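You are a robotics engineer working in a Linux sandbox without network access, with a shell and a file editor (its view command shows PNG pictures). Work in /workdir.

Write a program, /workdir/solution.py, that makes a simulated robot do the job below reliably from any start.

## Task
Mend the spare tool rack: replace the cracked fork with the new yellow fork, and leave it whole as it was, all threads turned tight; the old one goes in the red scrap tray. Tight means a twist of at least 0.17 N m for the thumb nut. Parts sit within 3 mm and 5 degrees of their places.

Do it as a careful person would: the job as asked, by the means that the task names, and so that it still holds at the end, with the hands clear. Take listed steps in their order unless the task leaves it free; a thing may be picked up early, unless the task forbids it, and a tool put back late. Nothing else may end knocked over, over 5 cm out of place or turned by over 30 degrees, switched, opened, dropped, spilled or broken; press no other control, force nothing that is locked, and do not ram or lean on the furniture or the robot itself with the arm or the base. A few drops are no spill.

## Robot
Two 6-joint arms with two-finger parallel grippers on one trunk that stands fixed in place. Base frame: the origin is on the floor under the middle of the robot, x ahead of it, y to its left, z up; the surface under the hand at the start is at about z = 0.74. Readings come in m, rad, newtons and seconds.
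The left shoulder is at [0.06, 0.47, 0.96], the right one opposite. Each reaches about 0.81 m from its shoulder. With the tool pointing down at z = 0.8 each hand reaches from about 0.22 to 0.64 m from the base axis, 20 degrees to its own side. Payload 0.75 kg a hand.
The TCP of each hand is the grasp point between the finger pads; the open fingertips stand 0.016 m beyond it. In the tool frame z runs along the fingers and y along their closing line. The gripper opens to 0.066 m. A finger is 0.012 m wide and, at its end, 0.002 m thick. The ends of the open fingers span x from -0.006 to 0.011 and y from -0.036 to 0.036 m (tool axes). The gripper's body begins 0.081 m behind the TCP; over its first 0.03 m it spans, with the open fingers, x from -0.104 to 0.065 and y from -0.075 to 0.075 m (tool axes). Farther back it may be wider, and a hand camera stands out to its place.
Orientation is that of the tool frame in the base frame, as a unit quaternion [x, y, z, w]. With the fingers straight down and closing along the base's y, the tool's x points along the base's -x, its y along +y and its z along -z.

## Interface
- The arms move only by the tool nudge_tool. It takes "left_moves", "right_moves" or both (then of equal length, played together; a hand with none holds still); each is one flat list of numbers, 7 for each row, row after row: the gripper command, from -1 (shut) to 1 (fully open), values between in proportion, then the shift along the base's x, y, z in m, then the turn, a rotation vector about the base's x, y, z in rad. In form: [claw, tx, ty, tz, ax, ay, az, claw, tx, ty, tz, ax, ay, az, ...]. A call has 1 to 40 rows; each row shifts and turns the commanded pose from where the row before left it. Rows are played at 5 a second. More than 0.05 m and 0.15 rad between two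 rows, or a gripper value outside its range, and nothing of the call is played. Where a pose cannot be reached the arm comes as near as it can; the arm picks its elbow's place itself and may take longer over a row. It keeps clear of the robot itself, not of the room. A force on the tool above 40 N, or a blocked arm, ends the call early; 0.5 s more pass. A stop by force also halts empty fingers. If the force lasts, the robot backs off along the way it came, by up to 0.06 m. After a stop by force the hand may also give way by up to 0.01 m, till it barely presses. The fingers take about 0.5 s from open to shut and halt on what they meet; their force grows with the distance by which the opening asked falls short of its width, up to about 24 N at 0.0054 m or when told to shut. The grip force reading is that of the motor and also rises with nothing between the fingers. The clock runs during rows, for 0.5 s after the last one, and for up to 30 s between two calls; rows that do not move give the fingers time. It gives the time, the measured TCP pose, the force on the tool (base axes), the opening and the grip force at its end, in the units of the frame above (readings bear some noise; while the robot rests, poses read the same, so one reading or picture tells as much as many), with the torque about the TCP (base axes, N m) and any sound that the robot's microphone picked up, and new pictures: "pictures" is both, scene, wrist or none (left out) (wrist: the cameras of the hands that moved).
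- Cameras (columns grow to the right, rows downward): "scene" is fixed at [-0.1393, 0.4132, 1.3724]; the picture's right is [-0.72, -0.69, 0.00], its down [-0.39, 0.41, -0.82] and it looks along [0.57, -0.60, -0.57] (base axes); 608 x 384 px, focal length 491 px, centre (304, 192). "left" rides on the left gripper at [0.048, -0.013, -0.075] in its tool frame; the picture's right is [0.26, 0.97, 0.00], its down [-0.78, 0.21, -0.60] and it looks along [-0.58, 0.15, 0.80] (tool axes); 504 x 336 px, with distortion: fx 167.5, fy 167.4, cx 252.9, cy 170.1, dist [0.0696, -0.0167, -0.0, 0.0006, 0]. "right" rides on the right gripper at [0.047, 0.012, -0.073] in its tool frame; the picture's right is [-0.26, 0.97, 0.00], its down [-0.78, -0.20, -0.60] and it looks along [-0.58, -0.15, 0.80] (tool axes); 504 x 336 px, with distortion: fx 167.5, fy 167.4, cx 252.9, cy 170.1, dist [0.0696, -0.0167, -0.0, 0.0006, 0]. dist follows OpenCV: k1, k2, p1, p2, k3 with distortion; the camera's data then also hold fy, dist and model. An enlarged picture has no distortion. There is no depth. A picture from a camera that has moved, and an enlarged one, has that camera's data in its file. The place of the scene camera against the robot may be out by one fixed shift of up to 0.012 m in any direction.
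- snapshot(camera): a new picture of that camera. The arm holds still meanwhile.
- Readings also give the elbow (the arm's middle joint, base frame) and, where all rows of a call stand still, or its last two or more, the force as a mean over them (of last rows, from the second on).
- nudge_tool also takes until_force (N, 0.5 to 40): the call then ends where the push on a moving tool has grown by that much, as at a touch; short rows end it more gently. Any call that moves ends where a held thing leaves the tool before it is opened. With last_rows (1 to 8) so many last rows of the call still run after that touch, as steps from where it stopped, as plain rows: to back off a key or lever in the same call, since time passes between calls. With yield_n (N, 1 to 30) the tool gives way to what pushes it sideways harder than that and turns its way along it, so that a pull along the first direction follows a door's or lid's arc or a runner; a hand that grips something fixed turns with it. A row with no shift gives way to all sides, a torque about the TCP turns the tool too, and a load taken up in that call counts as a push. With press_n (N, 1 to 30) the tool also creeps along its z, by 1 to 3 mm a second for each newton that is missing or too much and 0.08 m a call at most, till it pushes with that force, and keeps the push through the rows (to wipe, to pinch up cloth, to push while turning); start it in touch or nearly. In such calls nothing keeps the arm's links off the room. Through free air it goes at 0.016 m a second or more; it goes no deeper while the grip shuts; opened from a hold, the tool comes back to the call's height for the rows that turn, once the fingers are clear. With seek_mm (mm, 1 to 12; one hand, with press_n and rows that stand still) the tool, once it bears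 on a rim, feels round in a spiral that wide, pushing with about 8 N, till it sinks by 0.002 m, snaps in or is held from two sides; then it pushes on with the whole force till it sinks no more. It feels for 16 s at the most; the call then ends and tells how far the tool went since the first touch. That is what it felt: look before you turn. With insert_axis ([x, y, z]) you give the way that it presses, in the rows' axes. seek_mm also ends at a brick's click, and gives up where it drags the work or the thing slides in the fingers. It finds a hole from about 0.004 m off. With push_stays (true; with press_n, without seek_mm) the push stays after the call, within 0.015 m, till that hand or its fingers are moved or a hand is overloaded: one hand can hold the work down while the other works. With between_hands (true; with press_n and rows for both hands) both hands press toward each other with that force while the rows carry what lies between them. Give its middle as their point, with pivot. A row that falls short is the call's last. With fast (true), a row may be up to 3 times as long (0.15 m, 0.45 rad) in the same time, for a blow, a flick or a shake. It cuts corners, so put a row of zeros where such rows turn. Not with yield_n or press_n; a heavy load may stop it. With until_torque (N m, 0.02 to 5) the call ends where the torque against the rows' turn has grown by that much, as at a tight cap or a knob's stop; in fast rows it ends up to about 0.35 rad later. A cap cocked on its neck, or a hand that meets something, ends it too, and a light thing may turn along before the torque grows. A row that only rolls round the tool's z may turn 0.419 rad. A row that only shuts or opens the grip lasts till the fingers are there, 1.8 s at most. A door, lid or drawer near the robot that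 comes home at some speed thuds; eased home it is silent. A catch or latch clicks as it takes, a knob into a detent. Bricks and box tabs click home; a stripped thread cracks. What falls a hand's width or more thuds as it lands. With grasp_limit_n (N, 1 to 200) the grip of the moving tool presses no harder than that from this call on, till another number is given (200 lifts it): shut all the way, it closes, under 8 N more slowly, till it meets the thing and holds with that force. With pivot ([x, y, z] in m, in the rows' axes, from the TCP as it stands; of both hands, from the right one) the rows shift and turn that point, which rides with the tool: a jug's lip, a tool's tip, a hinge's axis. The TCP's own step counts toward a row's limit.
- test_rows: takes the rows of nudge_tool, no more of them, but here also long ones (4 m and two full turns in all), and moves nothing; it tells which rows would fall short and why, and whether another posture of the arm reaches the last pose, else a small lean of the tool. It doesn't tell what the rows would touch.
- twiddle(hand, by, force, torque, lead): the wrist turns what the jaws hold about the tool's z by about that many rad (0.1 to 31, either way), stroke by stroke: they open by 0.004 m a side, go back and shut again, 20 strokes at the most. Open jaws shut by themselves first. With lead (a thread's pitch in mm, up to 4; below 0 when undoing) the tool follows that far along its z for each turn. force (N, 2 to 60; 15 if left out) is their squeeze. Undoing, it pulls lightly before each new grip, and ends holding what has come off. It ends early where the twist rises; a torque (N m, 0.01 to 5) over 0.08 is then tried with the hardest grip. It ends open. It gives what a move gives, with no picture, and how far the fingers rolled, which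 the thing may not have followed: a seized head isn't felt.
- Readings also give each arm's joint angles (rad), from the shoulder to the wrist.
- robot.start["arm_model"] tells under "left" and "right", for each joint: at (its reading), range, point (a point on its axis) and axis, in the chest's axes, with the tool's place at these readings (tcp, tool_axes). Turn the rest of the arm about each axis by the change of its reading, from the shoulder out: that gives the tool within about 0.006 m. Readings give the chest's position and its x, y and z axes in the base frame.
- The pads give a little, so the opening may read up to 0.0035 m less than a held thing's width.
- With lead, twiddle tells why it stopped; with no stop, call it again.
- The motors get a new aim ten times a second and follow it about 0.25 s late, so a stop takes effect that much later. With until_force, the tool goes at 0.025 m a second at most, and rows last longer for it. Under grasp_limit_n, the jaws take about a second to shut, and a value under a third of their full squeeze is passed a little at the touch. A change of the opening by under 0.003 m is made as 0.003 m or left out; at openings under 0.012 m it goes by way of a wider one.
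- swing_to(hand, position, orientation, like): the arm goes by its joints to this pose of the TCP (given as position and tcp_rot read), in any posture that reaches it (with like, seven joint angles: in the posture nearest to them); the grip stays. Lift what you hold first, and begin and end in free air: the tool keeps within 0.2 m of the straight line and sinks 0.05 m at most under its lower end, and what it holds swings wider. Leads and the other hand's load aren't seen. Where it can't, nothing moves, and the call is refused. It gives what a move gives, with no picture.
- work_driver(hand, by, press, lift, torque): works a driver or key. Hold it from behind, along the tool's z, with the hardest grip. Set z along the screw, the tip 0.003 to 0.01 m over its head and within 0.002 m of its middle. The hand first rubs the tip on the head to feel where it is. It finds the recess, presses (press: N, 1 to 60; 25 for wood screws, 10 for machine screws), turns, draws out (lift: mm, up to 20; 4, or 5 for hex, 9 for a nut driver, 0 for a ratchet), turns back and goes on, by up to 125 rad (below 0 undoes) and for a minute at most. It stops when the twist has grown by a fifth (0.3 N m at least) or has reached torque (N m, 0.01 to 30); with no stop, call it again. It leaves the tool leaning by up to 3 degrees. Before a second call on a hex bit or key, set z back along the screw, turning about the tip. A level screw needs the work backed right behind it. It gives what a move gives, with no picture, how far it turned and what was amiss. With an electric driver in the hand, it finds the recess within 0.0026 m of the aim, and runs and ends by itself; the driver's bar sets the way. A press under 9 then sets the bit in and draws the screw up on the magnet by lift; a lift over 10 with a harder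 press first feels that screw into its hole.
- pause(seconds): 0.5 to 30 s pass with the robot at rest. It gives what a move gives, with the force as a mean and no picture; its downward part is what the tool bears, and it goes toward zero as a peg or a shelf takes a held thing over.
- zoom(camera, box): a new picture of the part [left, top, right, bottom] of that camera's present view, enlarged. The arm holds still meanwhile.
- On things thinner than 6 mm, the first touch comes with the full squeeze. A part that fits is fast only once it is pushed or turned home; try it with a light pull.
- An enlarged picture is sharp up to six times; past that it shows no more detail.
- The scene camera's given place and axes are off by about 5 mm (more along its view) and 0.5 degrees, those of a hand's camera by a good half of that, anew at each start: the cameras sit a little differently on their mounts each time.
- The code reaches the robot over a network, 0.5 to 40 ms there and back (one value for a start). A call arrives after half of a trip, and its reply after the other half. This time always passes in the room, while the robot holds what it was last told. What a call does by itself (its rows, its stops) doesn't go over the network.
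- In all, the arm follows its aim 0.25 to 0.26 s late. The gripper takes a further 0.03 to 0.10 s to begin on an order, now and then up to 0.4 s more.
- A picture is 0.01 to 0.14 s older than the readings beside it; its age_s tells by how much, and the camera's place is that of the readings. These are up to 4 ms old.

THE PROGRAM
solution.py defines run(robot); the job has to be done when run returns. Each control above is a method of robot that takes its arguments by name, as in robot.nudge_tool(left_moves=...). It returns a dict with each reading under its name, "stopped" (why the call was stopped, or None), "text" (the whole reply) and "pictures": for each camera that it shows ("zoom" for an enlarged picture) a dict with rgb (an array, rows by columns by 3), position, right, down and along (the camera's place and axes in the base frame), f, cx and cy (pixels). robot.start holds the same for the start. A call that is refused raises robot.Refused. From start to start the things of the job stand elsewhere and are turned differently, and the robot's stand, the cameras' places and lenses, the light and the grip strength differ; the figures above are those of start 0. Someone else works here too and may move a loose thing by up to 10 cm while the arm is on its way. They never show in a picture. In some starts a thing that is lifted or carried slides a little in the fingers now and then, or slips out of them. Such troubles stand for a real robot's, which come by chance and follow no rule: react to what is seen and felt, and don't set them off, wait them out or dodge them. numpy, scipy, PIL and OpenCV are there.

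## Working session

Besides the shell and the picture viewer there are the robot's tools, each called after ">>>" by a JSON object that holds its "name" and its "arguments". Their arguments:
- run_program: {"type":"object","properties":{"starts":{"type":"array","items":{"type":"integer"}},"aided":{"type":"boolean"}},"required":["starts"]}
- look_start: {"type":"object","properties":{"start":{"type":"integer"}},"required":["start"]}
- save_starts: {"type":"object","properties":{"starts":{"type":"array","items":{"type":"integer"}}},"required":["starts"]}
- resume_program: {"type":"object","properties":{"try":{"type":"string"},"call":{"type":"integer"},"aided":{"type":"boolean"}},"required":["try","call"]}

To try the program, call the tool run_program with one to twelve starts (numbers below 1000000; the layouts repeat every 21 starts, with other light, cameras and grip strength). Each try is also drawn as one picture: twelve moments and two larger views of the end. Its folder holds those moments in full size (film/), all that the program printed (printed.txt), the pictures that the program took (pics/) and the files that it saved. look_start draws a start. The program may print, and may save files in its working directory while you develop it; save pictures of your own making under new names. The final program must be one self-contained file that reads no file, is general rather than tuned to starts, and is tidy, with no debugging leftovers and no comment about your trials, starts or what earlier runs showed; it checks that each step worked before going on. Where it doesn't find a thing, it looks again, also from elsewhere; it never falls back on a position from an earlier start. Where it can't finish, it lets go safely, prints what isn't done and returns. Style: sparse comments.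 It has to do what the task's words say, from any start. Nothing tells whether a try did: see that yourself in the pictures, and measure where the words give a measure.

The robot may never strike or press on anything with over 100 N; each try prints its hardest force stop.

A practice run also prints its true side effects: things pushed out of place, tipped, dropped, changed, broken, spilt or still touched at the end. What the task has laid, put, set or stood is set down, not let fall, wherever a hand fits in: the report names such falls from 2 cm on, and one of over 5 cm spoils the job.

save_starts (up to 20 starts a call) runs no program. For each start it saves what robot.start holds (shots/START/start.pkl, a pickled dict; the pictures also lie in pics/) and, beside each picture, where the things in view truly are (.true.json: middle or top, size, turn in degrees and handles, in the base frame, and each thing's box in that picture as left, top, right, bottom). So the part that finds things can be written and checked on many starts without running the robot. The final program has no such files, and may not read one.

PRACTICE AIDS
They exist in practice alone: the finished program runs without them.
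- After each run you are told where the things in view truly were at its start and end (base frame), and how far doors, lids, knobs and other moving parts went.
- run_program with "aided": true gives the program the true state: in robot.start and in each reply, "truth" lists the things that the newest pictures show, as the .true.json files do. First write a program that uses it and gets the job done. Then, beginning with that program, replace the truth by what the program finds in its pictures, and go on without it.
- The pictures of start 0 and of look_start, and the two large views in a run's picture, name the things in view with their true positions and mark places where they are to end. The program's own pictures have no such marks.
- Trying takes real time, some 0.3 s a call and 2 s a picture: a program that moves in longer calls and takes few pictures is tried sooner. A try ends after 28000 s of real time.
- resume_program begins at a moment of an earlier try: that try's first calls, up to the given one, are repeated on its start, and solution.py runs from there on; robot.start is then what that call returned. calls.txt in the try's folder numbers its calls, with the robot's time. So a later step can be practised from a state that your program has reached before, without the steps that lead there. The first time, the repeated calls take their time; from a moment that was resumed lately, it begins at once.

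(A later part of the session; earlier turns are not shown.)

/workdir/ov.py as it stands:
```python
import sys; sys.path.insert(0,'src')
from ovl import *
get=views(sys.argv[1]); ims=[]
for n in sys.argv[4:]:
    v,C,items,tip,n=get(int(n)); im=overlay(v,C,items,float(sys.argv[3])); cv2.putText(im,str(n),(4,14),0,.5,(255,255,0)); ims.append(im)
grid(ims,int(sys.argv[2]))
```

```bash
cd /workdir; d=$(ls -d runs/049*130); sed -n '/=== dismount_clamp/,$p' $d/log.txt | grep -v "^  File\|^    [a-z~^]*(\|\^\^" | head -220 | cut -c1-190
```

```text
=== dismount_clamp call 345 t 866
    look 350 0.77 [ 0.4 -0.   0.5] [-0.  0. -0.]
    look 354 0.71 [ 0.2 -0.3 -0.3] [-0.  0. -0.]
    look 360 0.76 [-0.  -0.   0.1] [-0.  0. -0.]
366   896 down      [0.3 0.2 1.2] [ 0.2 -0.2  0. ] w65.5 | [ 0.  0. 13.] [0. 0. 0.] | ['[ 0.  0. 13.] yaw -180 tilt 0']
370   901 lift      [-0.1  0.7 14.4] [-0.   0.2  0.5] w61.2
371   903 lift      [ 0.5  0.7 31.2] [0.3 0.1 0.1] w61.2
    measure 373 clamp strip 1.00 [-1.3  0.   1.7] [-0.8 -4.6 -0.7]
373   904 held      [ 0.4  0.7 31.8] [ 0.3 -0.  -0.1] w61.2 | [-0.8  0.4 46.5] [-0.5 -4.7 -0.8] | ['[ 1.  1. 45.] yaw -180 tilt 0']
    measure 380 clamp strip 1.00 [ 1.9 -0.  -3.4] [0.7 8.2 0.4]
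389   939 set True  [2.1 3.5 0.2] [ 0.8 -0.3 -0.2] w61.2
    measure 394 clamp strip 0.99 [0.2 0.1 0. ] [ 0.   0.  -0.7]
394   944 lies      [ 0.9  0.8 30.4] [0.4 0.  0.1] w66.1 | [-161.6 -174.6 -101. ] [ 0.   0.  99.1] | ['[-161. -175. -101.] yaw -80 tilt 0']
=== dismount_cracked call 395 t 944
    look 401 0.80 [-0.1  0.1 -0.1] [-0.  0. -0.]
    look 405 0.79 [ 0.2 -0.3 -0.3] [-0.  0.  0.]
    look 409 0.80 [ 0.  -0.1 -0.5] [-0.  0.  0.]
417   978 down      [-1.   0.9  0.4] [ 0.5  0.3 -0.1] w66.1 | [-18.    0.    4.5] [0. 0. 0.] | ['[-18.   0.   4.] yaw 0 tilt 0']
421   983 lift      [-0.6 -0.2  9.3] [-0.1  0.5  0.3] w63.0
422   986 lift      [-0.6 -0.2 23.4] [-0.1  0.1  0.1] w63.0
423   988 lift      [-1.4 -0.3 38.9] [0.4 0.7 0.2] w63.0
    measure 425 cracked fork 0.99 [ 0.3 -0.1 -1. ] [0.2 0.9 0.1]
425   989 held      [-1.2 -0.3 39.2] [0.4 0.5 0.2] w63.0 | [-18.9  -0.7  43. ] [0.6 1.4 0.4] | ['[-19.  -1.  44.] yaw 0 tilt 1']
    measure 432 scrap tray 1.00 [-0.  -0.2  1.2] [-0.   0.   0.9]
    measure 435 cracked fork 0.92 [ 0.1 -0.   0.4] [-0.2 -0.1 -0.1]
447  1037 set True  [-0.6  1.4  0.6] [ 0.2  0.2 -0.2] w63.0
    measure 452 cracked fork 0.94 [-0.3  0.4  2.7] [ 0.1 -0.5 -0.2]
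452  1043 lies      [ 1.1  0.  45.2] [-0.1 -0.2 -0. ] w66.1 | [-113.9 -279.2  -96. ] [  0.8   0.1 179.4] | ['[-114. -278.  -97.] yaw -180 tilt 0']
    measure 455 scrap tray 1.00 [0.5 1.  5.7] [-0.  -0.3  0.1]
=== mount_new call 455 t 1044
    measure 460 new fork 0.96 [2.2 1.4 1. ] [ 0.  -0.  -0.8]
    measure 464 new fork 0.99 [0.3 0.4 0.5] [ 0.  -0.  -0.2]
    measure 473 new fork 0.96 [-0.1 -0.1 -0.3] [ 0.  -0.1  0.3]
481  1085 down      [0.  1.2 1.2] [ 0.4 -0.1  0.2] w66.1 | [-179.6  -17.8  -99.9] [  -0.2   -0.1 -140.3] | ['[-178.  -16. -101.] yaw -140 tilt 0']
486  1090 lift      [-0.8 -0.4  9.8] [-0.1  0.2  0.2] w63.0
    measure 488 new fork 0.94 [-0.2  0.1 -0.1] [-0.  -0.6 -0.2]
488  1091 held      [-0.8 -0.5  9.9] [-0.1  0.2  0.2] w63.0 | [-180.6  -17.8  -90.2] [  -1.3   -0.3 -140.3] | ['[-179.  -16.  -91.] yaw -140 tilt 0']
    look 493 0.74 [ 0.  -0.2  0.1] [-0.  0. -0.]
    look 497 0.75 [-0.1 -0.  -0.1] [ 0. -0. -0.]
    measure 499 new fork 0.92 [-0. -0. -0.] [0. 0. 0.]
506  1125 over      [0.  0.3 1.7] [-0.2  0.1 -0.1] w63.0 | [-18.    0.3  38.2] [-0.2  0.1 -0.1] | ['[-18.   0.  39.] yaw 0 tilt 0']
517  1139 probe     [  0.2  -0.1 -33.4] [ 0.1 -0.2  0.1] w63.0 | [-17.8  -0.1   3.1] [ 0.1 -0.2  0.1] | ['[-17.   0.   4.] yaw 0 tilt 0']
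    look 523 0.79 [0.2 0.5 0.7] [-0.  -0.1 -0. ]
    measure 525 new fork 1.00 [ 0.3  0.4 -0.9] [0.1 0.1 0.6]
525  1146 lies      [0. 0. 0.] [0. 0. 0.] w66.1 | [-18.    0.    4.5] [0. 0. 0.] | ['[-17.   0.   4.] yaw 0 tilt 0']
=== mount_clamp call 526 t 1146
    measure 532 clamp strip 0.99 [0.  0.4 0. ] [ 0.   0.  -0.1]
    measure 536 clamp strip 1.00 [-0.1  0.2  0. ] [ 0.  0. -0.]
    measure 542 clamp strip 1.00 [ 0.2 -0.1  0.1] [ 0.   0.  -0.1]
545  1176 down      [1.2 0.6 1. ] [ 0.3 -0.5  0.3] w66.1 | [-162.1 -174.6 -100.9] [ 0.   0.1 98.9] | ['[-161. -175. -101.] yaw -80 tilt 0']
550  1180 lift      [-0.8 -1.  11.4] [-0.2  0.2  0.1] w61.2
    measure 552 clamp strip 0.92 [ 0.4  0.  -0.1] [ 0.   0.9 -0. ]
552  1182 held      [-1.  -1.1 11.5] [-0.2  0.2  0.1] w61.2 | [-162.6 -175.2  -89.5] [-0.7  1.1 98.9] | ['[-162. -176.  -90.] yaw -80 tilt 0']
    look 558 0.76 [ 0.4 -0.1  0.3] [ 0.1 -0.1  0.1]
    look 563 0.73 [-0.1 -0.1  0.3] [-0.  0. -0.]
    measure 565 clamp strip 1.00 [-1.7  0.   2.6] [-0.3 -6.4 -0.2]
574  1223 over      [-0.8 -0.5 -5.6] [-0.2  0.3  0. ] w61.2 | [-0.9 -0.4 30.3] [-0.2 -3.7  0. ] | ['[ 0. -1. 29.] yaw -179 tilt 1']
577  1226 probe     [-0.1  0.2 -4. ] [-0.2  0.1  0. ] w61.2 | [-0.2  0.2 32. ] [-0.2 -3.9  0. ] | ['[ 0.  0. 31.] yaw -179 tilt 1']
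    look 581 0.76 [-0.1  0.1  0.4] [ 0.1 -0.1 -0.1]
    measure 583 clamp strip 0.93 [-5.2 -0.   7.4] [-0.7 -8.9 -0.3]
593  1245 over      [1.2 0.6 6.1] [ 0.3 -0.6  0.3] w61.2 | [-1.3  0.6 40.5] [  0.4 -15.6   0.1] | ['[ 6.  1. 33.] yaw -179 tilt 3']
595  1247 probe     [2.  1.1 5. ] [ 0.4 -1.   0.3] w61.2 | [-0.6  1.  39.3] [  0.5 -16.    0.1] | ['[ 6.  1. 33.] yaw -179 tilt 1']
    look 599 0.78 [0.3 0.2 0.3] [ 0.  0. -0.]
    measure 601 clamp strip 0.88 [ 0. -0.  0.] [ 0.  0. -0.]
610  1263 over      [-0.3  0.5  4.7] [ 0.3 -0.2 -0. ] w61.2 | [-2.8  0.4 39.1] [  0.3 -15.2  -0.2] | ['[ 4.  0. 32.] yaw -180 tilt 1']
612  1265 probe     [0.7 0.8 4.4] [ 0.4 -0.4  0.2] w61.2 | [-1.8  0.7 38.7] [  0.4 -15.4  -0. ] | ['[ 4.  1. 32.] yaw -179 tilt 1']
    look 616 0.81 [-0.1  0.1 -0.1] [-0.1  0.  -0. ]
    measure 618 clamp strip 0.90 [0.4 0.  0.3] [-0.3  0.3  0.2]
628  1282 over      [0.9 0.7 4.8] [ 0.2 -0.6  0. ] w61.2 | [-1.7  0.7 39.2] [  0.2 -15.6  -0.3] | ['[ 4.  0. 32.] yaw -180 tilt 1']
630  1284 probe     [1.2 1.1 3.8] [ 0.5 -0.8  0.3] w61.2 | [-1.4  1.  38.2] [  0.6 -15.8  -0. ] | ['[ 5.  1. 32.] yaw -180 tilt 1']
    look 634 0.74 [ 0.  -0.1  0.1] [-0.  0.  0.]
    measure 636 clamp strip 0.91 [-0.  0. -0.] [-0. -0.  0.]
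645  1301 over      [ 0.2 -0.5  3.1] [-0.  -0.3  0.2] w61.2 | [-2.4 -0.5 37.6] [ -0.  -15.3  -0. ] | ['[ 3. -1. 32.] yaw -180 tilt 2']
647  1302 probe     [ 0.6 -0.5  2.9] [ 0.1 -0.4 -0.1] w61.2 | [-2.  -0.5 37.4] [  0.1 -15.4  -0.4] | ['[ 4. -1. 32.] yaw -180 tilt 2']
    look 651 0.74 [-0.  -0.1  0.1] [-0.  0.  0.]
    measure 653 clamp strip 0.91 [ 0.8  0.  -0.1] [-0.3  1.   0.1]
663  1319 over      [-0.2 -0.4  2.8] [ 0.2 -0.   0. ] w61.2 | [-0.4 -0.4 38. ] [  0.2 -10.   -0.2] | ['[ 4.  0. 32.] yaw -180 tilt 7']
665  1321 probe     [0.8 1.2 2.6] [ 0.4 -0.4  0.1] w61.2 | [ 0.5  1.1 37.8] [  0.4 -10.4  -0.2] | ['[ 5.  1. 32.] yaw -180 tilt 7']
    look 669 0.78 [-0.1 -0.1  0. ] [-0.  0. -0.]
    measure 671 clamp strip 0.91 [ 0. -0.  0.] [0. 0. 0.]
680  1337 over      [0.8 0.1 2.1] [ 0.  -0.3  0.2] w61.2 | [ 0.5  0.1 37.2] [  0.  -10.3   0. ] | ['[ 5.  0. 32.] yaw -180 tilt 7']
682  1338 probe     [1.2 0.3 1.7] [ 0.2 -0.5 -0.1] w61.2 | [ 0.9  0.3 36.8] [  0.2 -10.5  -0.4] | ['[ 5.  0. 31.] yaw -180 tilt 8']
    look 686 0.79 [-0.  -0.1  0. ] [ 0.  0. -0.]
    measure 688 clamp strip 0.89 [-0.8 -0.2  2.4] [-0.1 -2.2  0.2]
698  1356 over      [0.4 0.7 2.9] [ 0.2 -0.1 -0. ] w61.2 | [-1.3  0.7 37.4] [  0.1 -15.1  -0.4] | ['[ 4.  1. 31.] yaw -180 tilt 12']
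701  1360 probe     [2.  1.7 0.7] [ 0.5 -0.9  0.3] w61.2 | [ 0.1  1.7 35.1] [  0.4 -15.9  -0.1] | ['[ 6.  1. 31.] yaw -180 tilt 21']
    look 705 0.77 [-0.1  0.   0. ] [-0. -0. -0.]
    measure 707 clamp strip 0.98 [ 2.8 -0.1  1.2] [0.3 2.7 0.6]
717  1377 over      [-0.7  0.2 -0.1] [-0.1  0.2 -0.2] w61.2 | [-1.5  0.3 35.3] [-0.3 -9.8 -0.4] | ['[ 1.  0. 29.] yaw -180 tilt 24']
720  1380 probe     [-0.5  0.8 -1.4] [ 0.3 -0.2  0.4] w61.2 | [-1.5  0.8 34. ] [  0.1 -10.2   0.2] | ['[ 1.  1. 28.] yaw -180 tilt 24']
    look 724 0.83 [ 0.1  0.  -0. ] [-0.  0. -0.]
    measure 726 clamp strip 0.97 [-1.3 -0.4  2.2] [ 1.6 -2.7  0.7]
736  1398 over      [2.  0.3 0.3] [ 0.1 -0.5  0.4] w61.2 | [-3.8  0.4 35. ] [ -0.3 -15.5   0.6] | ['[ 1.  0. 28.] yaw -180 tilt 21']
739  1401 probe     [ 2.1  0.9 -0.7] [ 0.3 -0.9  0.2] w61.2 | [-3.7  0.9 33.9] [ -0.1 -15.9   0.3] | ['[ 1.  1. 27.] yaw -180 tilt 21']
    look 743 0.81 [ 0.1 -0.2  0.2] [ 0.   0.1 -0.1]
    measure 745 clamp strip 0.89 [ 0.3 -0.1  0.2] [ 0.2  0.3 -0.1]
755  1419 over      [ 2.4 -0.9 -0.1] [ 0.1 -0.4  0.2] w61.2 | [-3.4 -0.8 34.7] [ -0.3 -15.4   0.3] | ['[ 1. -1. 27.] yaw -180 tilt 20']
758  1422 probe     [ 2.2 -0.6 -0.9] [ 0.3 -0.5  0.1] w61.2 | [-3.6 -0.6 33.9] [ -0.1 -15.5   0.2] | ['[ 1.  0. 27.] yaw -180 tilt 19']
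    look 762 0.80 [0.2 0.  0.1] [-0.  0. -0.]
    measure 764 clamp strip 0.91 [ 0. -0.  0.] [ 0.  0. -0.]
774  1440 over      [ 2.2 -0.5 -0.9] [-0.  -0.4  0.1] w61.2 | [-3.6 -0.4 33.9] [ -0.4 -15.3   0.3] | ['[ 1. -1. 27.] yaw -180 tilt 18']
777  1443 probe     [ 1.9 -0.7 -1.8] [ 0.4 -0.6  0.1] w61.2 | [-3.9 -0.7 33. ] [  0.  -15.6   0.2] | ['[ 1. -1. 26.] yaw -180 tilt 17']
    look 781 0.81 [ 0.  -0.   0.1] [0.  0.2 0. ]
    measure 783 clamp strip 0.94 [-4.2 -0.3  7.5] [ 1.5 -6.2  0.6]
793  1461 over      [0.5 0.4 4.3] [ 0.1 -0.3  0.1] w61.2 | [-10.    0.6  37. ] [ -0.6 -22.3   1. ] | ['[ 0.  0. 25.] yaw -180 tilt 12']
796  1465 probe     [ 0.7  0.8 -0.6] [ 0.3 -0.4 -0. ] w61.2 | [-9.9  0.9 32.1] [ -0.4 -22.4   0.8] | ['[ 0.  1. 21.] yaw -180 tilt 9']
    look 800 0.87 [-0.1 -0.   0. ] [0. 0. 0.]
    measure 802 clamp strip 0.84 [-4.  -0.9  8.7] [ 2.8 -4.   0.9]
the place for the clamp strip is out of reach
    look 809 0.83 [-0.4  0.5 -0. ] [0. 0. 0.]
    look 813 0.81 [0.  0.2 0.1] [-0.   0.1 -0.1]
Traceback (most recent call last):
<run_path>.Trouble: the place for the clamp strip is out of reach

During handling of the above exception, another exception occurred:

Traceback (most recent call last):
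<run_path>.Trouble: there is no free place for the clamp strip

=== park_clamp call 813 t 1493
there is no free place for the clamp strip
    look 818 0.81 [-0.2 -0.  -0. ] [-0.  0. -0.]
    look 823 0.95 [ 0.4 -0.1  0.2] [ 0.1 -0.1  0. ]
there is no free place for the clamp strip
FAILED Trouble('there is no free place for the clamp strip') ['the clamp strip is not in its place', 'the thumb nuts are not both tight', 'the tool holder is not in its seat'] 893 1660.2
```

```bash
cd /workdir; d=$(ls -d runs/049*130); ls $d/pics | wc -l; ls $d/pics | grep zoom.png | sort -n | tr '\n' ' '; grep -c zoom $d/calls.txt; cat src/ovl.py; cat src/dbg.py
```

```text
322
006_zoom.png 008_zoom.png 012_zoom.png 016_zoom.png 020_zoom.png 024_zoom.png 028_zoom.png 034_zoom.png 036_zoom.png 040_zoom.png 044_zoom.png 048_zoom.png 052_zoom.png 056_zoom.png 064_zoom.png 069_zoom.png 075_zoom.png 080_zoom.png 086_zoom.png 091_zoom.png 096_zoom.png 100_zoom.png 116_zoom.png 122_zoom.png 137_zoom.png 146_zoom.png 148_zoom.png 152_zoom.png 167_zoom.png 172_zoom.png 174_zoom.png 179_zoom.png 183_zoom.png 204_zoom.png 207_zoom.png 209_zoom.png 283_zoom.png 289_zoom.png 300_zoom.png 306_zoom.png 309_zoom.png 311_zoom.png 373_zoom.png 378_zoom.png 389_zoom.png 396_zoom.png 400_zoom.png 406_zoom.png 419_zoom.png 427_zoom.png 441_zoom.png 448_zoom.png 452_zoom.png 456_zoom.png 473_zoom.png 480_zoom.png 483_zoom.png 501_zoom.png 504_zoom.png 509_zoom.png 513_zoom.png 522_zoom.png 538_zoom.png 543_zoom.png 547_zoom.png 549_zoom.png 574_zoom.png 576_zoom.png 583_zoom.png 587_zoom.png 593_zoom.png 603_zoom.png 610_zoom.png 615_zoom.png 617_zoom.png 633_zoom.png 635_zoom.png 651_zoom.png 653_zoom.png 669_zoom.png 671_zoom.png 687_zoom.png 689_zoom.png 704_zoom.png 706_zoom.png 722_zoom.png 724_zoom.png 740_zoom.png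 742_zoom.png 759_zoom.png 761_zoom.png 778_zoom.png 780_zoom.png 798_zoom.png 800_zoom.png 817_zoom.png 819_zoom.png 836_zoom.png 838_zoom.png 855_zoom.png 857_zoom.png 865_zoom.png 869_zoom.png 874_zoom.png 879_zoom.png 105
import sys,glob,pickle
from dbg import *
def views(run):
    d=glob.glob(f'runs/{run}*')[0]; calls=[l.split() for l in open(d+'/calls.txt')]
    zs=[int(c[0]) for c in calls if c[3]=='zoom']; fs=sorted(glob.glob(d+'/pics/*_zoom.png'),key=lambda f:int(f.split('/')[-1].split('_')[0]))
    files=dict(zip(zs[len(zs)-len(fs):],fs)); cams=pickle.load(open(d+'/cams.pkl','rb'))
    def get(n):
        n=min((k for k in cams if k in files),key=lambda k:abs(k-n)); C,items,tip=cams[n]
        return load(files[n]),C,[(eval(k),L) for k,L in items],tip,n
    return get
import json
from model import *
def load(f):
    f=f.replace('.png','')
    c=json.load(open(f+'.json')); c['rgb']=cv2.imread(f+'.png')[...,::-1].copy(); return View(c)
def overlay(view,C,items,scale=2,alltrust=True):
    its=[(m,inv(C)@L) for m,L in items]
    tr=[m.trust for m,_ in its]
    if alltrust:
        for m,_ in its: m.trust=1
    lk=LOOKS.copy()
    o=outline(view,its,len(its),2.5)
    index,_=render(view,its)
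    for (m,_),t in zip(its,tr): m.trust=t
    im=cv2.resize(view.rgb[...,::-1],None,fx=scale,fy=scale,interpolation=cv2.INTER_CUBIC).copy()
    for (m,T) in its:
        pass
    e=np.argwhere((index[:-1,:-1]!=index[1:,:-1])|(index[:-1,:-1]!=index[:-1,1:]))[::3]
    for v,u in e: im[min(int((v+1)*scale),im.shape[0]-1),min(int((u+1)*scale),im.shape[1]-1)]=(255,0,255)
    for u,v in (view.project(o[:,:3])+.5)*scale: cv2.circle(im,(int(u),int(v)),1 if scale>1.5 else 0,(255,255,0),-1)
    return im
def grid(ims,cols,out='pics/a.png'):
    h=max(i.shape[0] for i in ims);w=max(i.shape[1] for i in ims)
    W=np.zeros((h*((len(ims)+cols-1)//cols),w*min(cols,len(ims)),3),np.uint8)
    for k,i in enumerate(ims): W[k//cols*h:k//cols*h+i.shape[0],k%cols*w:k%cols*w+i.shape[1]]=i
    cv2.imwrite(out,W)
```

```bash
cd /workdir; cat src/vis.py
```

```text
import cv2
import numpy as np
from scipy.ndimage import map_coordinates
from scipy.spatial import ConvexHull
from scipy.spatial.transform import Rotation as Rot

MM = 0.001
UNKNOWN, YELLOW, ORANGE, BRASS, DARK, WHITE, STEEL, TABLE, FINGER, RED = range(10)
# Look of each material: yellowness, log brightness, redness, and how far that brightness can be trusted.
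LOOKS = np.array([[.2, 0, 0, 0], [1.05, .5, 0, .7], [.95, .2, 0, .6], [1., -.1, 0, .5], [.05, -.9, 0, 1], [0, .5, 0, .8],
                  [.2, -.1, 0, .4], [.35, 0, 0, .8], [.05, -1.4, 0, 1], [.55, 0, .6, .5]])


def pose(R=None, p=(0, 0, 0)):
    T = np.eye(4)
    T[:3, 3] = p
    if R is not None:
        T[:3, :3] = R
    return T


def shift(x=0., y=0., z=0.):
    return pose(None, (x, y, z))


def turn(x=0., y=0., z=0.):
    return pose(cv2.Rodrigues(np.array([x, y, z], float))[0])


def raised(T, height):
    return shift(z=height) @ T


def twist(v):
    return pose(turn(*v[3:])[:3, :3], v[:3])


def untwist(T):
    return np.r_[T[:3, 3], Rot.from_matrix(T[:3, :3]).as_rotvec()]


def inv(T):
    return pose(T[:3, :3].T, -T[:3, :3].T @ T[:3, 3])


def apply(T, P):
    return np.asarray(P) @ T[:3, :3].T + T[:3, 3]


def first(pair):
    return pair[0]


def spread_of(*sigmas):
    return np.diag(np.square(sigmas))


class Mesh:
    """Closed surface of flat faces, wound anticlockwise as seen from outside; given in mm."""

    def __init__(self, verts, faces, look, trust=1.):
        self.verts, self.faces, self.look, self.trust = np.array(verts, float) * MM, faces, look, trust
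        self.centres = np.array([self.verts[f].mean(0) for f in faces])
        n = np.array([np.cross(self.verts[f], self.verts[np.roll(f, -1)]).sum(0) for f in faces])
        self.normals = n / np.linalg.norm(n, axis=1)[:, None]
        owner = {(a, b): k for k, f in enumerate(faces) for a, b in zip(f, np.roll(f, -1))}
        self.edges = np.array([(a, b, k, owner[b, a]) for (a, b), k in owner.items() if (b, a) in owner])


def loft(rings, look, trust=1.):
    n, m = len(rings[0]), len(rings)
    faces = [list(range(n))[::-1], list(range(n * (m - 1), n * m))]
    faces += [[j * n + i, j * n + (i + 1) % n, (j + 1) * n + (i + 1) % n, (j + 1) * n + i]
              for j in range(m - 1) for i in range(n)]
    return Mesh(np.concatenate(rings), faces, look, trust)


def prism(outline, z0, z1, look, trust=1.):
    return loft([[(x, y, z) for x, y in outline] for z in (z0, z1)], look, trust)


def box(x0, x1, y0, y1, z0, z1, look, trust=1.):
    return prism([(x0, y0), (x1, y0), (x1, y1), (x0, y1)], z0, z1, look, trust)


def lathe(profile, look, trust=1., n=20, at=(0, 0)):
    a = np.arange(n) * 2 * np.pi / n
    return loft([np.c_[at[0] + r * np.cos(a), at[1] + r * np.sin(a), np.full(n, z)] for r, z in profile], look, trust)


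def hull(points, look, trust=1.):
    P = np.array(points, float)
    H = ConvexHull(P)
    faces = [list(f if np.cross(P[f[1]] - P[f[0]], P[f[2]] - P[f[0]]) @ e[:3] > 0 else f[::-1])
             for f, e in zip(H.simplices, H.equations)]
    return Mesh(P, faces, look, trust)


class View:
    """An undistorted picture with the camera's reported pose."""

    def __init__(self, pic):
        self.rgb, self.f = np.asarray(pic['rgb']), pic['f']
        self.c = np.array([pic['cx'], pic['cy']]) - .5
        if pic.get('dist') is not None:
            K = np.array([[self.f, 0, self.c[0]], [0, pic.get('fy', self.f), self.c[1]], [0, 0, 1]])
            new = np.array([[self.f, 0, self.c[0]], [0, self.f, self.c[1]], [0, 0, 1]])
            self.rgb = cv2.undistort(self.rgb, K, np.array(pic['dist'], float), None, new)
        axes = np.array([pic['right'], pic['down'], pic['along']], float).T
        self.T = pose(Rot.from_matrix(axes).as_matrix(), pic['position'])
        self.h, self.w = self.rgb.shape[:2]
        r, g, b = np.moveaxis(cv2.GaussianBlur(self.rgb.astype(np.float32), (0, 0), .8), 2, 0)
        light = (r + g + b) / 3 + 14
        glare = np.clip((g - 215) / 40, 0, 1) * np.clip((g - b - 20) / 40, 0, 1)
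        self.yellow = np.maximum(((r + g) / 2 - b) / light, .9 * glare)
        self.red, self.bright = (r - g) / light, np.log(light)

    def project(self, P):
        return self.f * P[..., :2] / np.maximum(P[..., 2:], 1e-3) + self.c

    def inside(self, uv, margin=2):
        return (uv > margin).all(-1) & (uv < (self.w - 1 - margin, self.h - 1 - margin)).all(-1)


def render(view, items):
    """Index and inverse depth of the nearest of the (mesh, pose in the camera) items at each pixel."""
    index = np.full((view.h, view.w), -1, np.int16)
    near = np.zeros((view.h, view.w), np.float32)
    xs, ys = (np.arange(view.w) - view.c[0]) / view.f, (np.arange(view.h) - view.c[1]) / view.f
    for k, (mesh, T) in enumerate(items):
        P = apply(T, mesh.verts)
        uv = view.project(P)
        if P[:, 2].max() < .01 or (uv.max(0) < 0).any() or (uv.min(0) > (view.w, view.h)).any():
            continue
        N = mesh.normals @ T[:3, :3].T
        d = (N * apply(T, mesh.centres)).sum(1)
        for j in np.flatnonzero(d < -1e-6):
            Q = P[mesh.faces[j]]
            if Q[:, 2].min() < .008:
                Q = clip_near(Q, .008)
                if len(Q) < 3:
                    continue
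            q = view.project(Q)
            x0, y0 = np.maximum(np.floor(q.min(0)).astype(int), 0)
            x1, y1 = np.minimum(np.ceil(q.max(0)).astype(int) + 1, (view.w, view.h))
            if x1 <= x0 or y1 <= y0:
                continue
            mask = np.zeros((y1 - y0, x1 - x0), np.uint8)
            cv2.fillPoly(mask, [np.round((q - (x0, y0)) * 16).astype(np.int32)], 1, shift=4)
            w = (N[j, 0] * xs[None, x0:x1] + N[j, 1] * ys[y0:y1, None] + N[j, 2]) / d[j]
            w = np.clip(w, 1 / Q[:, 2].max(), 1 / Q[:, 2].min())
            win = (mask > 0) & (w > near[y0:y1, x0:x1])
            near[y0:y1, x0:x1][win] = w[win]
            index[y0:y1, x0:x1][win] = k
    return index, near


def clip_near(Q, z):
    out = []
    for a, b in zip(Q, np.roll(Q, -1, 0)):
        if a[2] >= z:
            out.append(a)
        if (a[2] >= z) != (b[2] >= z):
            out.append(a + (b - a) * (z - a[2]) / (b[2] - a[2]))
    return np.array(out)


def outline(view, items, count, spacing=4.):
    """Visible outline points of the first count items: place, tangent, expected contrast, trust."""
    index, near = render(view, items)
    looks = np.array([m.look for m, _ in items] + [UNKNOWN])
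    hidden = cv2.dilate((looks[index] == FINGER).astype(np.uint8), np.ones((9, 9), np.uint8)) > 0
    rows = []
    for k, (mesh, T) in enumerate(items[:count]):
        if mesh.trust <= 0 or not (index == k).any():
            continue
        P = apply(T, mesh.verts)
        front = ((mesh.normals @ T[:3, :3].T) * apply(T, mesh.centres)).sum(1) < 0
        e = mesh.edges[front[mesh.edges[:, 2]] & ~front[mesh.edges[:, 3]]]
        e = e[np.minimum(P[e[:, 0], 2], P[e[:, 1], 2]) > .008]
        A, B = P[e[:, 0]], P[e[:, 1]]
        length = np.minimum(np.linalg.norm(view.project(A) - view.project(B), axis=1), 2000)
        n = np.diff(np.r_[0, np.round(np.cumsum(length) / spacing)]).astype(int)
        if not n.sum():
            continue
        i = np.repeat(np.arange(len(e)), n)
        t = np.concatenate([(np.arange(m) + .5) / m for m in n if m])[:, None]
        X = 1 / ((1 - t) / A[i, 2:] + t / B[i, 2:]) * ((1 - t) * A[i] / A[i, 2:] + t * B[i] / B[i, 2:])
        D = (B - A)[i] / np.linalg.norm((B - A)[i], axis=1)[:, None]
        uv, normal = image_line(view, X, D)
        ok = view.inside(uv, 5)
        X, D, uv, normal = X[ok], D[ok], uv[ok], normal[ok]
        at = lambda image, s: image[tuple(np.round(uv + s * normal).astype(int).T[::-1])]
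        ok = (at(index, -1.5) == k) & (at(index, 2.2) != k) & (at(near, 2.2) < 1 / (X[:, 2] * (1 - 5 / view.f)))
        ok &= looks[at(index, 2.2)] != mesh.look
        ok &= at(near, -1.5) < 1 / (X[:, 2] * (1 - 20 / view.f))
        if mesh.look != FINGER:
            ok &= ~at(hidden, 0)
        outer = LOOKS[looks[at(index, 2.2)]]
        contrast = LOOKS[mesh.look, :3] - outer[:, :3]
        contrast[:, 1] *= .7 * np.minimum(LOOKS[mesh.look, 3], outer[:, 3])
        if mesh.look in (FINGER, DARK):
            contrast[outer[:, 3] == 0] = (0, -.6, 0)
        ok &= np.linalg.norm(contrast, axis=1) > .25
        rows.append(np.c_[X, D, contrast, np.full(len(X), mesh.trust)][ok])
    return np.concatenate(rows) if rows else np.zeros((0, 10))


def image_line(view, X, D):
    uv = view.project(X)
    t = view.project(X + 1e-4 * D) - uv
    t /= np.linalg.norm(t, axis=1)[:, None] + 1e-12
    return uv, np.c_[-t[:, 1], t[:, 0]]


def edge_scores(view, uv, normal, contrast, reach):
    s = np.arange(-reach - 1, reach + 2.)
    along = np.c_[normal[:, 1], -normal[:, 0]]
    pts = uv[:, None, None] + s[None, :, None, None] * normal[:, None, None] \
        + np.array([-1.5, 0, 1.5])[None, None, :, None] * along[:, None, None]
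    grid = [pts[..., 1], pts[..., 0]]
    unit = contrast / np.linalg.norm(contrast, axis=1)[:, None]
    line = sum(w * unit[:, i:i + 1] * map_coordinates(im, grid, order=1, mode='nearest').mean(2)
               for i, (w, im) in enumerate(((1, view.yellow), (.7, view.bright), (1, view.red))))
    return s[1:-1], line[:, :-2] - line[:, 2:]


def find_edges(view, uv, normal, contrast, reach):
    s, score = edge_scores(view, uv, normal, contrast, reach)
    peak = (score[:, 1:-1] >= score[:, :-2]) & (score[:, 1:-1] >= score[:, 2:])
    j = 1 + np.argmax(peak * np.minimum(score[:, 1:-1], .35) * np.exp(-.5 * (s[1:-1] / (.8 * reach)) ** 2), 1)
    a, b, c = (score[np.arange(len(j)), j + o] for o in (-1, 0, 1))
    ok = (b >= a) & (b >= c) & (b > .06)
    return s[j] + np.clip(.5 * (a - c) / np.minimum(a - 2 * b + c, -1e-6), -.5, .5), ok * np.clip(b / .2, 0, 1)


def fit(views, parts, T, spread, others=(), reaches=(12, 6, 3), pivot=None, guess=None):
    """Refine the pose T of a rigid group of (mesh, pose) parts, seen in (view, camera pose) pairs.

    spread is the prior's covariance about the pivot. Returns the pose, the share of the outline that lies
    on an edge, and the covariance that is left."""
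    pivot = np.eye(4) if pivot is None else pivot
    prior, G = T @ pivot, (T if guess is None else guess) @ pivot
    W = np.linalg.inv(spread)
    H, share = W, 0.
    for reach in reaches:
        seen = []
        for view, C in views:
            items = [(m, inv(C) @ G @ inv(pivot) @ L) for m, L in parts] + [(m, inv(C) @ L) for m, L in others]
            o = outline(view, items, len(parts))
            back = inv(G) @ C
            if len(o):
                seen.append((view, C, apply(back, o[:, :3]), o[:, 3:6] @ back[:3, :3].T, o[:, 6:9], o[:, 9]))
        if not seen:
            break
        for _ in range(2):
            found = []
            for view, C, X, D, contrast, trust in seen:
                A = inv(C) @ G
                uv, normal = image_line(view, apply(A, X), D @ A[:3, :3].T)
                s, w = find_edges(view, uv, normal, contrast, reach)
                found.append((uv + s[:, None] * normal, normal, w * trust))
            for width in (1., .6, .4, .4):
                H, g, hits, total = W.copy(), -W @ untwist(inv(prior) @ G), 0., 0.
                for (view, C, X, _, _, trust), (target, normal, w) in zip(seen, found):
                    A = inv(C) @ G
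                    P = apply(A, X)
                    r = ((target - view.project(P)) * normal).sum(1)
                    dP = view.f / P[:, 2:] * np.c_[normal, -(normal * P[:, :2]).sum(1) / P[:, 2]] @ A[:3, :3]
                    J = np.c_[dP, np.cross(X, dP)]
                    weight = w / (1 + (r / (width * reach * .5)) ** 2) ** 2 / 2.5 ** 2
                    H += J.T @ (J * weight[:, None])
                    g += J.T @ (weight * r)
                    hits += (trust * (w > 0) * (abs(r) < np.maximum(1.5, .0006 * view.f / P[:, 2]))).sum()
                    total += trust.sum()
                G = G @ twist(np.linalg.solve(H, g))
                share = hits / total
    return twist(untwist(G @ inv(pivot))), share, np.linalg.inv(H)
```

```bash
cd /workdir; python3 ov.py 049_start130 3 1.0 373 380 552 565 583 601
```

```text
(no output)
```

View /workdir/pics/a.png

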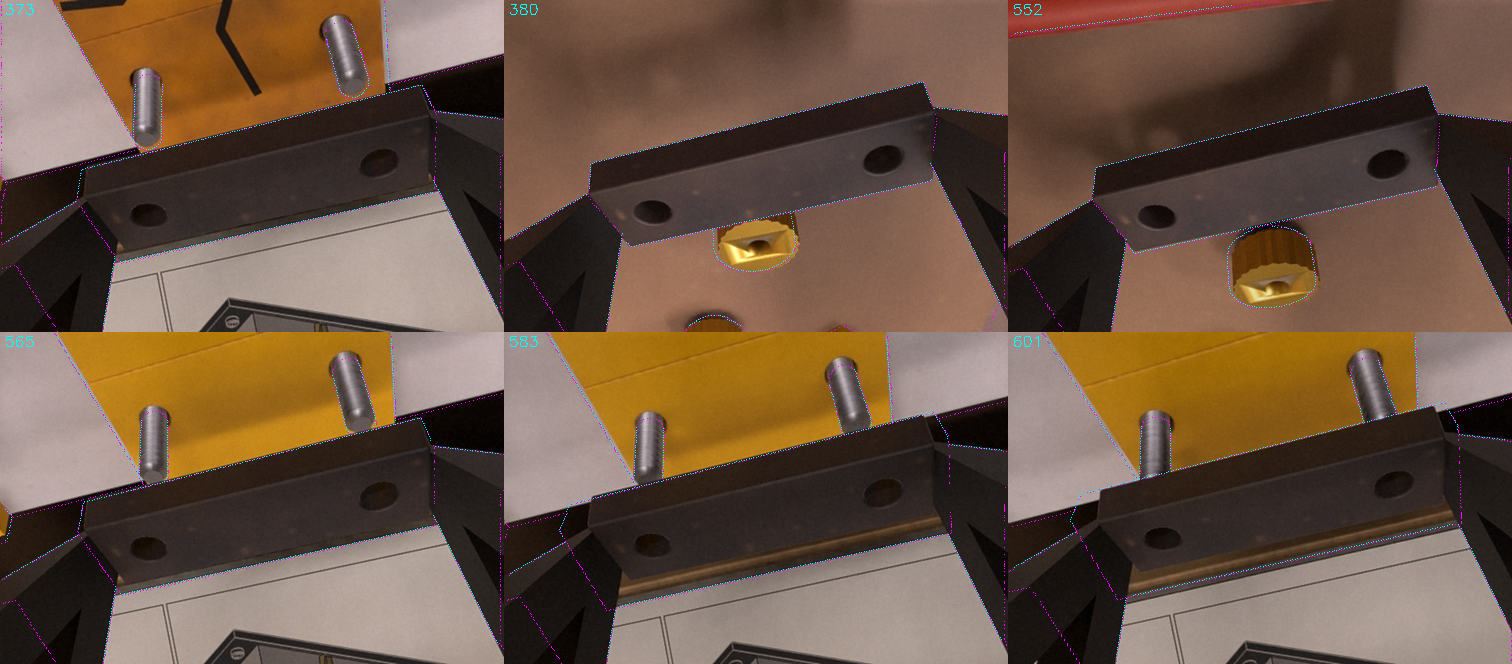

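```bash
cd /workdir; cat /tmp/sv.py; python3 /tmp/sv.py 049_start130 565 578
```

```text
import sys,pickle,glob,numpy as np
np.set_printoptions(precision=1,suppress=True,linewidth=200)
d=glob.glob(f'runs/{sys.argv[1]}*')[0]; a,b=int(sys.argv[2]),int(sys.argv[3])
f=open(d+'/servo.pkl','rb')
while True:
    try: r=pickle.load(f)
    except EOFError: break
    if a<=r['n']<=b:
        if r.get('swing'): print(r['n'],r['name'],'swing',(r['q']-r['q0'])*1000); continue
        print(r['n'],r['name'],'w%.1f'%(r['width']*1000),'F',r['force'],'tip',r['tip'][:3,3]*1000,'dq',(r['q']-r['q0'])*1000,'ok',r['ok'],'load',r['load'], '' if r['ok'] else r['text'][:200].replace('\n',' | '))
566 right w61.2 F [-13.7 -20.3  -3.6] tip [ 0.3 -0.7 39.6] dq [-15.4  32.8 -62.1  47.3  44.1 -40.5] ok True load 0.0 
567 right w61.2 F [-1.7 -2.6  2.4] tip [ 0.4 -0.5 33.2] dq [  0.2   3.2  15.5  -1.6 -17.5   8. ] ok True load 0.0 
568 right w61.2 F [10.7 14.6 -1.8] tip [ 0.6  0.5 40.4] dq [  0.3  -3.4 -17.1   2.   14.   -1. ] ok True load 0.0 
569 right swing [-0.4 -2.5  3.9  1.  -3.1  0.2]
570 right w61.2 F [5.6 6.3 3.5] tip [ 0.6 -0.6 32.1] dq [  1.    2.8  23.6  -7.6 -19.7   4.9] ok True load 0.0 
571 right w61.2 F [-13.4 -19.   -3.1] tip [ 0.7  0.4 38.2] dq [ -0.6   1.3 -23.3   5.8  18.   -9.5] ok True load 0.0 
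572 right w61.2 F [6.3 9.5 2.4] tip [ 0.3 -0.7 27.9] dq [ -0.9   4.2  25.3  -0.6 -22.1   0.8] ok True load 0.0 
573 right w61.2 F [16.1 24.7  0.1] tip [ 1.2  0.6 41.7] dq [ -0.   -3.4 -38.4   2.5  32.3  -3.3] ok True load 0.0 
574 right w61.2 F [4.8 6.2 2.1] tip [ 0.3 -0.5 28.5] dq [  0.2   3.8  35.7  -2.2 -30.5  10.9] ok True load 0.0 
576 right w61.2 F [ 5.1  6.8 -4.3] tip [-0.  -0.6 30.6] dq [ 0.4 -3.3 -0.7  0.2  3.9 -0.8] ok True load 0.0 
577 right w61.2 F [-1.2 -0.3  3.5] tip [ 1.1  0.2 30.2] dq [ -0.3   8.1 -13.9  -1.3   4.4  -1.6] ok True load 0.0 
```

```bash
cd /workdir; d=$(ls -d runs/049*136); sed -n '/=== dismount_clamp/,$p' $d/log.txt | grep -v "^  File\|^    [a-z~^]*(\|\^\^" | head -150 | cut -c1-190
```

```text
=== dismount_clamp call 261 t 737
    look 267 0.70 [ 0.1 -0.1 -0. ] [ 0.  0. -0.]
    look 271 0.67 [-0.2  0.3 -0.1] [ 0.  0. -0.]
    look 280 0.66 [0.2 0.1 0.3] [ 0.  0. -0.]
285   772 down      [ 0.6 -1.2  1.7] [-0.2 -0.2 -0. ] w66.0 | [ 0.  0. 13.] [0. 0. 0.] | ['[ 0.  0. 13.] yaw -180 tilt 0']
290   778 lift      [ 0.2  0.3 11.3] [0.1 0.1 0.3] w61.1
291   780 lift      [ 0.3  0.3 22.7] [0.3 0.3 0.3] w61.1
    measure 293 clamp strip 0.97 [-0.  0. -0.] [ 0. -0. -0.]
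293   781 held      [ 0.4  0.1 23.6] [0.3 0.2 0.3] w61.1 | [ 0.4  0.  36.6] [0.3 0.2 0.3] | ['[ 0.  0. 37.] yaw -180 tilt 0']
    measure 299 clamp strip 1.00 [ 0.8  0.1 -1.8] [-0.1  4.9 -0.1]
308   815 set True  [ 2.6 -3.9 -2.1] [-0.9 -0.1 -0.2] w61.1
    measure 313 clamp strip 1.00 [-1.4 -0.3 -0.7] [-0.   0.   0.2]
313   820 lies      [-0.9 -0.1 29.1] [ 0.3  0.  -0. ] w66.0 | [-162.5  176.8 -101.7] [  -0.    0. -100.] | ['[-162.  177. -101.] yaw 80 tilt 0']
=== dismount_cracked call 314 t 820
    look 320 0.75 [ 0.  -0.1 -0. ] [0.  0.1 0. ]
    look 324 0.68 [ 0.1 -0.1 -0.2] [0.1 0.  0. ]
    look 329 0.69 [0.1 0.1 0.3] [0. 0. 0.]
332   847 down      [ 0.5 -0.1  0.6] [ 0.1 -0.1 -0.3] w66.0 | [-18.    0.    4.5] [0. 0. 0.] | ['[-18.   0.   4.] yaw 0 tilt 0']
336   852 lift      [-0.6 -0.1 12. ] [ 0.1  0.3 -0.1] w63.0
337   854 lift      [ 0.3 -0.1 24.2] [0.3 0.1 0. ] w63.0
338   856 lift      [ 0.2 -1.1 35.4] [-0.3  0.3 -0.3] w63.0
    measure 340 cracked fork 0.90 [ 0.4  0.2 -2.5] [0.3 1.1 0.5]
340   857 held      [ 0.2 -1.5 36.3] [-0.3  0.2 -0.3] w63.0 | [-17.4  -1.3  38.5] [0.  1.3 0.2] | ['[-18.  -1.  41.] yaw 0 tilt 0']
    measure 346 cracked fork 0.88 [-1.3 -0.1  1.6] [-2.4 -3.8 -0.9]
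352   895 set True  [ 0.9 -1.1  0.7] [-0.5 -0.   0.3] w63.0
    measure 357 cracked fork 0.91 [ 0.2  0.  -0.2] [-0.  -0.   0.3]
357   900 lies      [ 1.2 -0.7 32.6] [-0.2 -0.1  0.2] w66.0 | [-183.8 -141.1 -100.7] [  -0.     0.  -179.3] | ['[-181. -144. -101.] yaw -179 tilt 0']
=== mount_new call 358 t 900
    measure 363 new fork 0.98 [-0.8  1.9 -0.1] [0.  0.  0.3]
    measure 367 new fork 1.00 [-0.3 -0.   0.1] [0. 0. 0.]
    measure 372 new fork 0.98 [ 0.3  0.1 -0.3] [0.  0.  0.2]
380   932 down      [ 0.1 -2.1  1.3] [-0.6 -0.   0.2] w66.0 | [-142.8  -38.3 -100.8] [  0.    0.1 -25.9] | ['[-142.  -40. -101.] yaw -27 tilt 0']
385   938 lift      [ 0.1  1.2 10.5] [0.3 0.1 0.2] w63.0
    measure 387 new fork 0.95 [-0.5 -0.1 -0.4] [ 0.1 -0.3  0.5]
387   939 held      [-0.1  1.4 10.6] [0.3 0.1 0.2] w63.0 | [-143.2  -36.5  -90.6] [  0.3  -0.  -25.1] | ['[-142.  -38.  -90.] yaw -25 tilt 0']
left hand: stopped in row 11 (left hand): the held thing left the tool; the commanded pose is now the measured one
the new fork is not where it should be
395   950 spot 0.94 0.71 [0. 0. 0.] [0. 0. 0.] w65.7
395   950 spot 0.59 0.20 [0. 0. 0.] [0. 0. 0.] w65.7
395   950 spot 0.56 0.57 [0. 0. 0.] [0. 0. 0.] w65.7
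    spot 395 new fork [-136.4  -42.8 -105. ] [  0.    0.  -27.4]
399   955 spot 0.93 0.69 [0. 0. 0.] [0. 0. 0.] w65.7
399   955 spot 0.59 0.22 [0. 0. 0.] [0. 0. 0.] w65.7
399   955 spot 0.55 0.28 [0. 0. 0.] [0. 0. 0.] w65.7
    spot 399 new fork [-136.6  -43.1 -105. ] [  0.    0.  -27.4]
    measure 403 new fork 0.97 [-0.9  1.2 -0.2] [0.  0.  0.3]
    measure 408 new fork 1.00 [-0.4  0.2  0.1] [0.  0.  0.2]
    measure 411 new fork 0.99 [ 0.1  0.1 -0.1] [0. 0. 0.]
414   975 down      [ 0.2 -1.   1.1] [-0.1 -0.2  0.1] w65.7 | [-153.   -33.  -100.6] [  0.1   0.1 -26.9] | ['[-152.  -34. -101.] yaw -27 tilt 0']
420   981 lift      [-0.   1.1 10.2] [ 0.3 -0.   0.3] w63.0
    measure 422 new fork 0.94 [-0.2  0.  -0.4] [-0.1 -0.3 -0.3]
422   982 held      [-0.1  1.1 10.4] [ 0.3 -0.   0.3] w63.0 | [-153.8  -32.8  -90.7] [  0.2  -0.1 -26.8] | ['[-152.  -34.  -90.] yaw -27 tilt 0']
    look 426 0.64 [0.3 0.3 0.3] [ 0.  -0.1 -0. ]
    look 430 0.68 [-0.1  0.1 -0.4] [ 0.   0.  -0.1]
    measure 432 new fork 0.93 [ 1.6  0.2 -1.3] [-0.3  0.9 -0.1]
434  1001 over      [ 0.3 -0.1  0.5] [ 0.1 -0.1  0. ] w63.0 | [-17.7  -0.1  37. ] [ 0.1 -0.1  0. ] | ['[-19.   0.  39.] yaw 0 tilt 1']
445  1016 probe     [  1.8  -0.4 -34.4] [-0.1 -0.7 -0.1] w63.0 | [-16.2  -0.4   2. ] [-0.1 -0.7 -0.1] | ['[-17.   0.   4.] yaw 0 tilt 0']
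    look 451 0.63 [ 0.  -0.3  0.6] [-0.  -0.1 -0. ]
    measure 453 new fork 0.97 [ 1.2 -0.8 -1.4] [-0.2 -0.6 -0.5]
453  1022 lies      [0. 0. 0.] [0. 0. 0.] w66.0 | [-18.    0.    4.5] [0. 0. 0.] | ['[-17.   0.   4.] yaw 0 tilt 0']
=== mount_clamp call 454 t 1022
    measure 460 clamp strip 1.00 [ 0.4 -0.4 -0. ] [ 0.   0.  -0.2]
    measure 464 clamp strip 1.00 [-0.6 -0.  -0.2] [-0.   0.   0.2]
    measure 471 clamp strip 1.00 [ 0.2 -0.  -0. ] [-0.   0.   0.2]
482  1063 down      [ 1.4 -2.2  0.6] [-0.6 -0.2 -0.1] w66.0 | [-162.9  176.9 -101.9] [ -0.    0.  -99.8] | ['[-162.  177. -101.] yaw 80 tilt 0']
486  1068 lift      [-0.3  0.5 11.7] [ 0.2  0.1 -0.1] w61.1
    measure 488 clamp strip 0.99 [ 0.5  0.  -0. ] [ 0.1  0.4 -0.1]
488  1068 held      [-0.1  0.4 11.8] [ 0.2  0.1 -0.1] w61.1 | [-162.7  176.7  -90. ] [  0.5   0.6 -99.9] | ['[-162.  177.  -89.] yaw 80 tilt 0']
left hand: stopped in row 14 (left hand): the held thing left the tool; the commanded pose is now the measured one
the clamp strip is not where it should be
496  1082 spot 0.36 0.40 [0. 0. 0.] [0. 0. 0.] w65.7
    spot 496 clamp strip False
500  1086 spot 0.49 0.52 [0. 0. 0.] [0. 0. 0.] w65.7
500  1086 spot 0.34 0.07 [0. 0. 0.] [0. 0. 0.] w65.7
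    spot 500 clamp strip False
    spot 504 clamp strip False
509  1099 spot 0.34 0.13 [0. 0. 0.] [0. 0. 0.] w65.7
509  1099 spot 0.32 0.09 [0. 0. 0.] [0. 0. 0.] w65.7
509  1099 spot 0.32 0.14 [0. 0. 0.] [0. 0. 0.] w65.7
    spot 509 clamp strip False
513  1106 spot 0.66 0.88 [0. 0. 0.] [0. 0. 0.] w65.7
513  1106 spot 0.33 0.09 [0. 0. 0.] [0. 0. 0.] w65.7
    spot 513 clamp strip [-162.3  173.2 -105. ] [  0.    0.  130.5]
517  1114 spot 0.37 0.33 [0. 0. 0.] [0. 0. 0.] w65.7
    spot 517 clamp strip False
    spot 522 clamp strip False
    spot 526 clamp strip False
    spot 530 clamp strip False
    spot 535 clamp strip False
539  1146 spot 0.35 1.00 [0. 0. 0.] [0. 0. 0.] w65.7
    spot 539 clamp strip [-161.2  175.3 -105. ] [  0.    0.  134.7]
543  1151 spot 0.39 0.20 [0. 0. 0.] [0. 0. 0.] w65.7
    spot 543 clamp strip False
    spot 548 clamp strip False
552  1162 spot 0.57 0.83 [0. 0. 0.] [0. 0. 0.] w65.7
    spot 552 clamp strip [-161.8  172.5 -105. ] [  0.    0.  130.2]
556  1167 spot 0.38 0.33 [0. 0. 0.] [0. 0. 0.] w65.7
    spot 556 clamp strip False
561  1174 spot 0.59 0.76 [0. 0. 0.] [0. 0. 0.] w65.7
    spot 561 clamp strip [-161.2  172.1 -105. ] [  0.    0.  134.5]
565  1180 spot 0.39 0.33 [0. 0. 0.] [0. 0. 0.] w65.7
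    spot 565 clamp strip False
    spot 569 clamp strip False
574  1195 spot 0.69 0.80 [0. 0. 0.] [0. 0. 0.] w65.7
574  1195 spot 0.38 0.33 [0. 0. 0.] [0. 0. 0.] w65.7
    spot 574 clamp strip [-162.8  172.8 -105. ] [  0.    0.  135.1]
578  1204 spot 0.38 0.37 [0. 0. 0.] [0. 0. 0.] w65.7
    spot 578 clamp strip False
582  1214 spot 0.68 0.90 [0. 0. 0.] [0. 0. 0.] w65.7
582  1214 spot 0.34 0.05 [0. 0. 0.] [0. 0. 0.] w65.7
582  1214 spot 0.34 0.07 [0. 0. 0.] [0. 0. 0.] w65.7
    spot 582 clamp strip [-162.3  172.6 -105. ] [  0.    0.  130.6]
587  1224 spot 0.38 0.30 [0. 0. 0.] [0. 0. 0.] w65.7
    spot 587 clamp strip False
    spot 591 clamp strip False
    spot 595 clamp strip False
    spot 600 clamp strip False
Traceback (most recent call last):
<run_path>.Lost: the clamp strip is not where it should be

During handling of the above exception, another exception occurred:

Traceback (most recent call last):
<run_path>.Gone: the clamp strip is not to be seen

FAILED Gone('the clamp strip is not to be seen') ['the cracked fork is not in the scrap tray', 'the clamp strip is not in its place', 'the thumb nuts are not both tight', 'the tool holder is
```

```bash
cd /workdir; python3 ov.py 049_start136 3 1.0 496 500 513 517 539 543
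```

```text
(no output)
```

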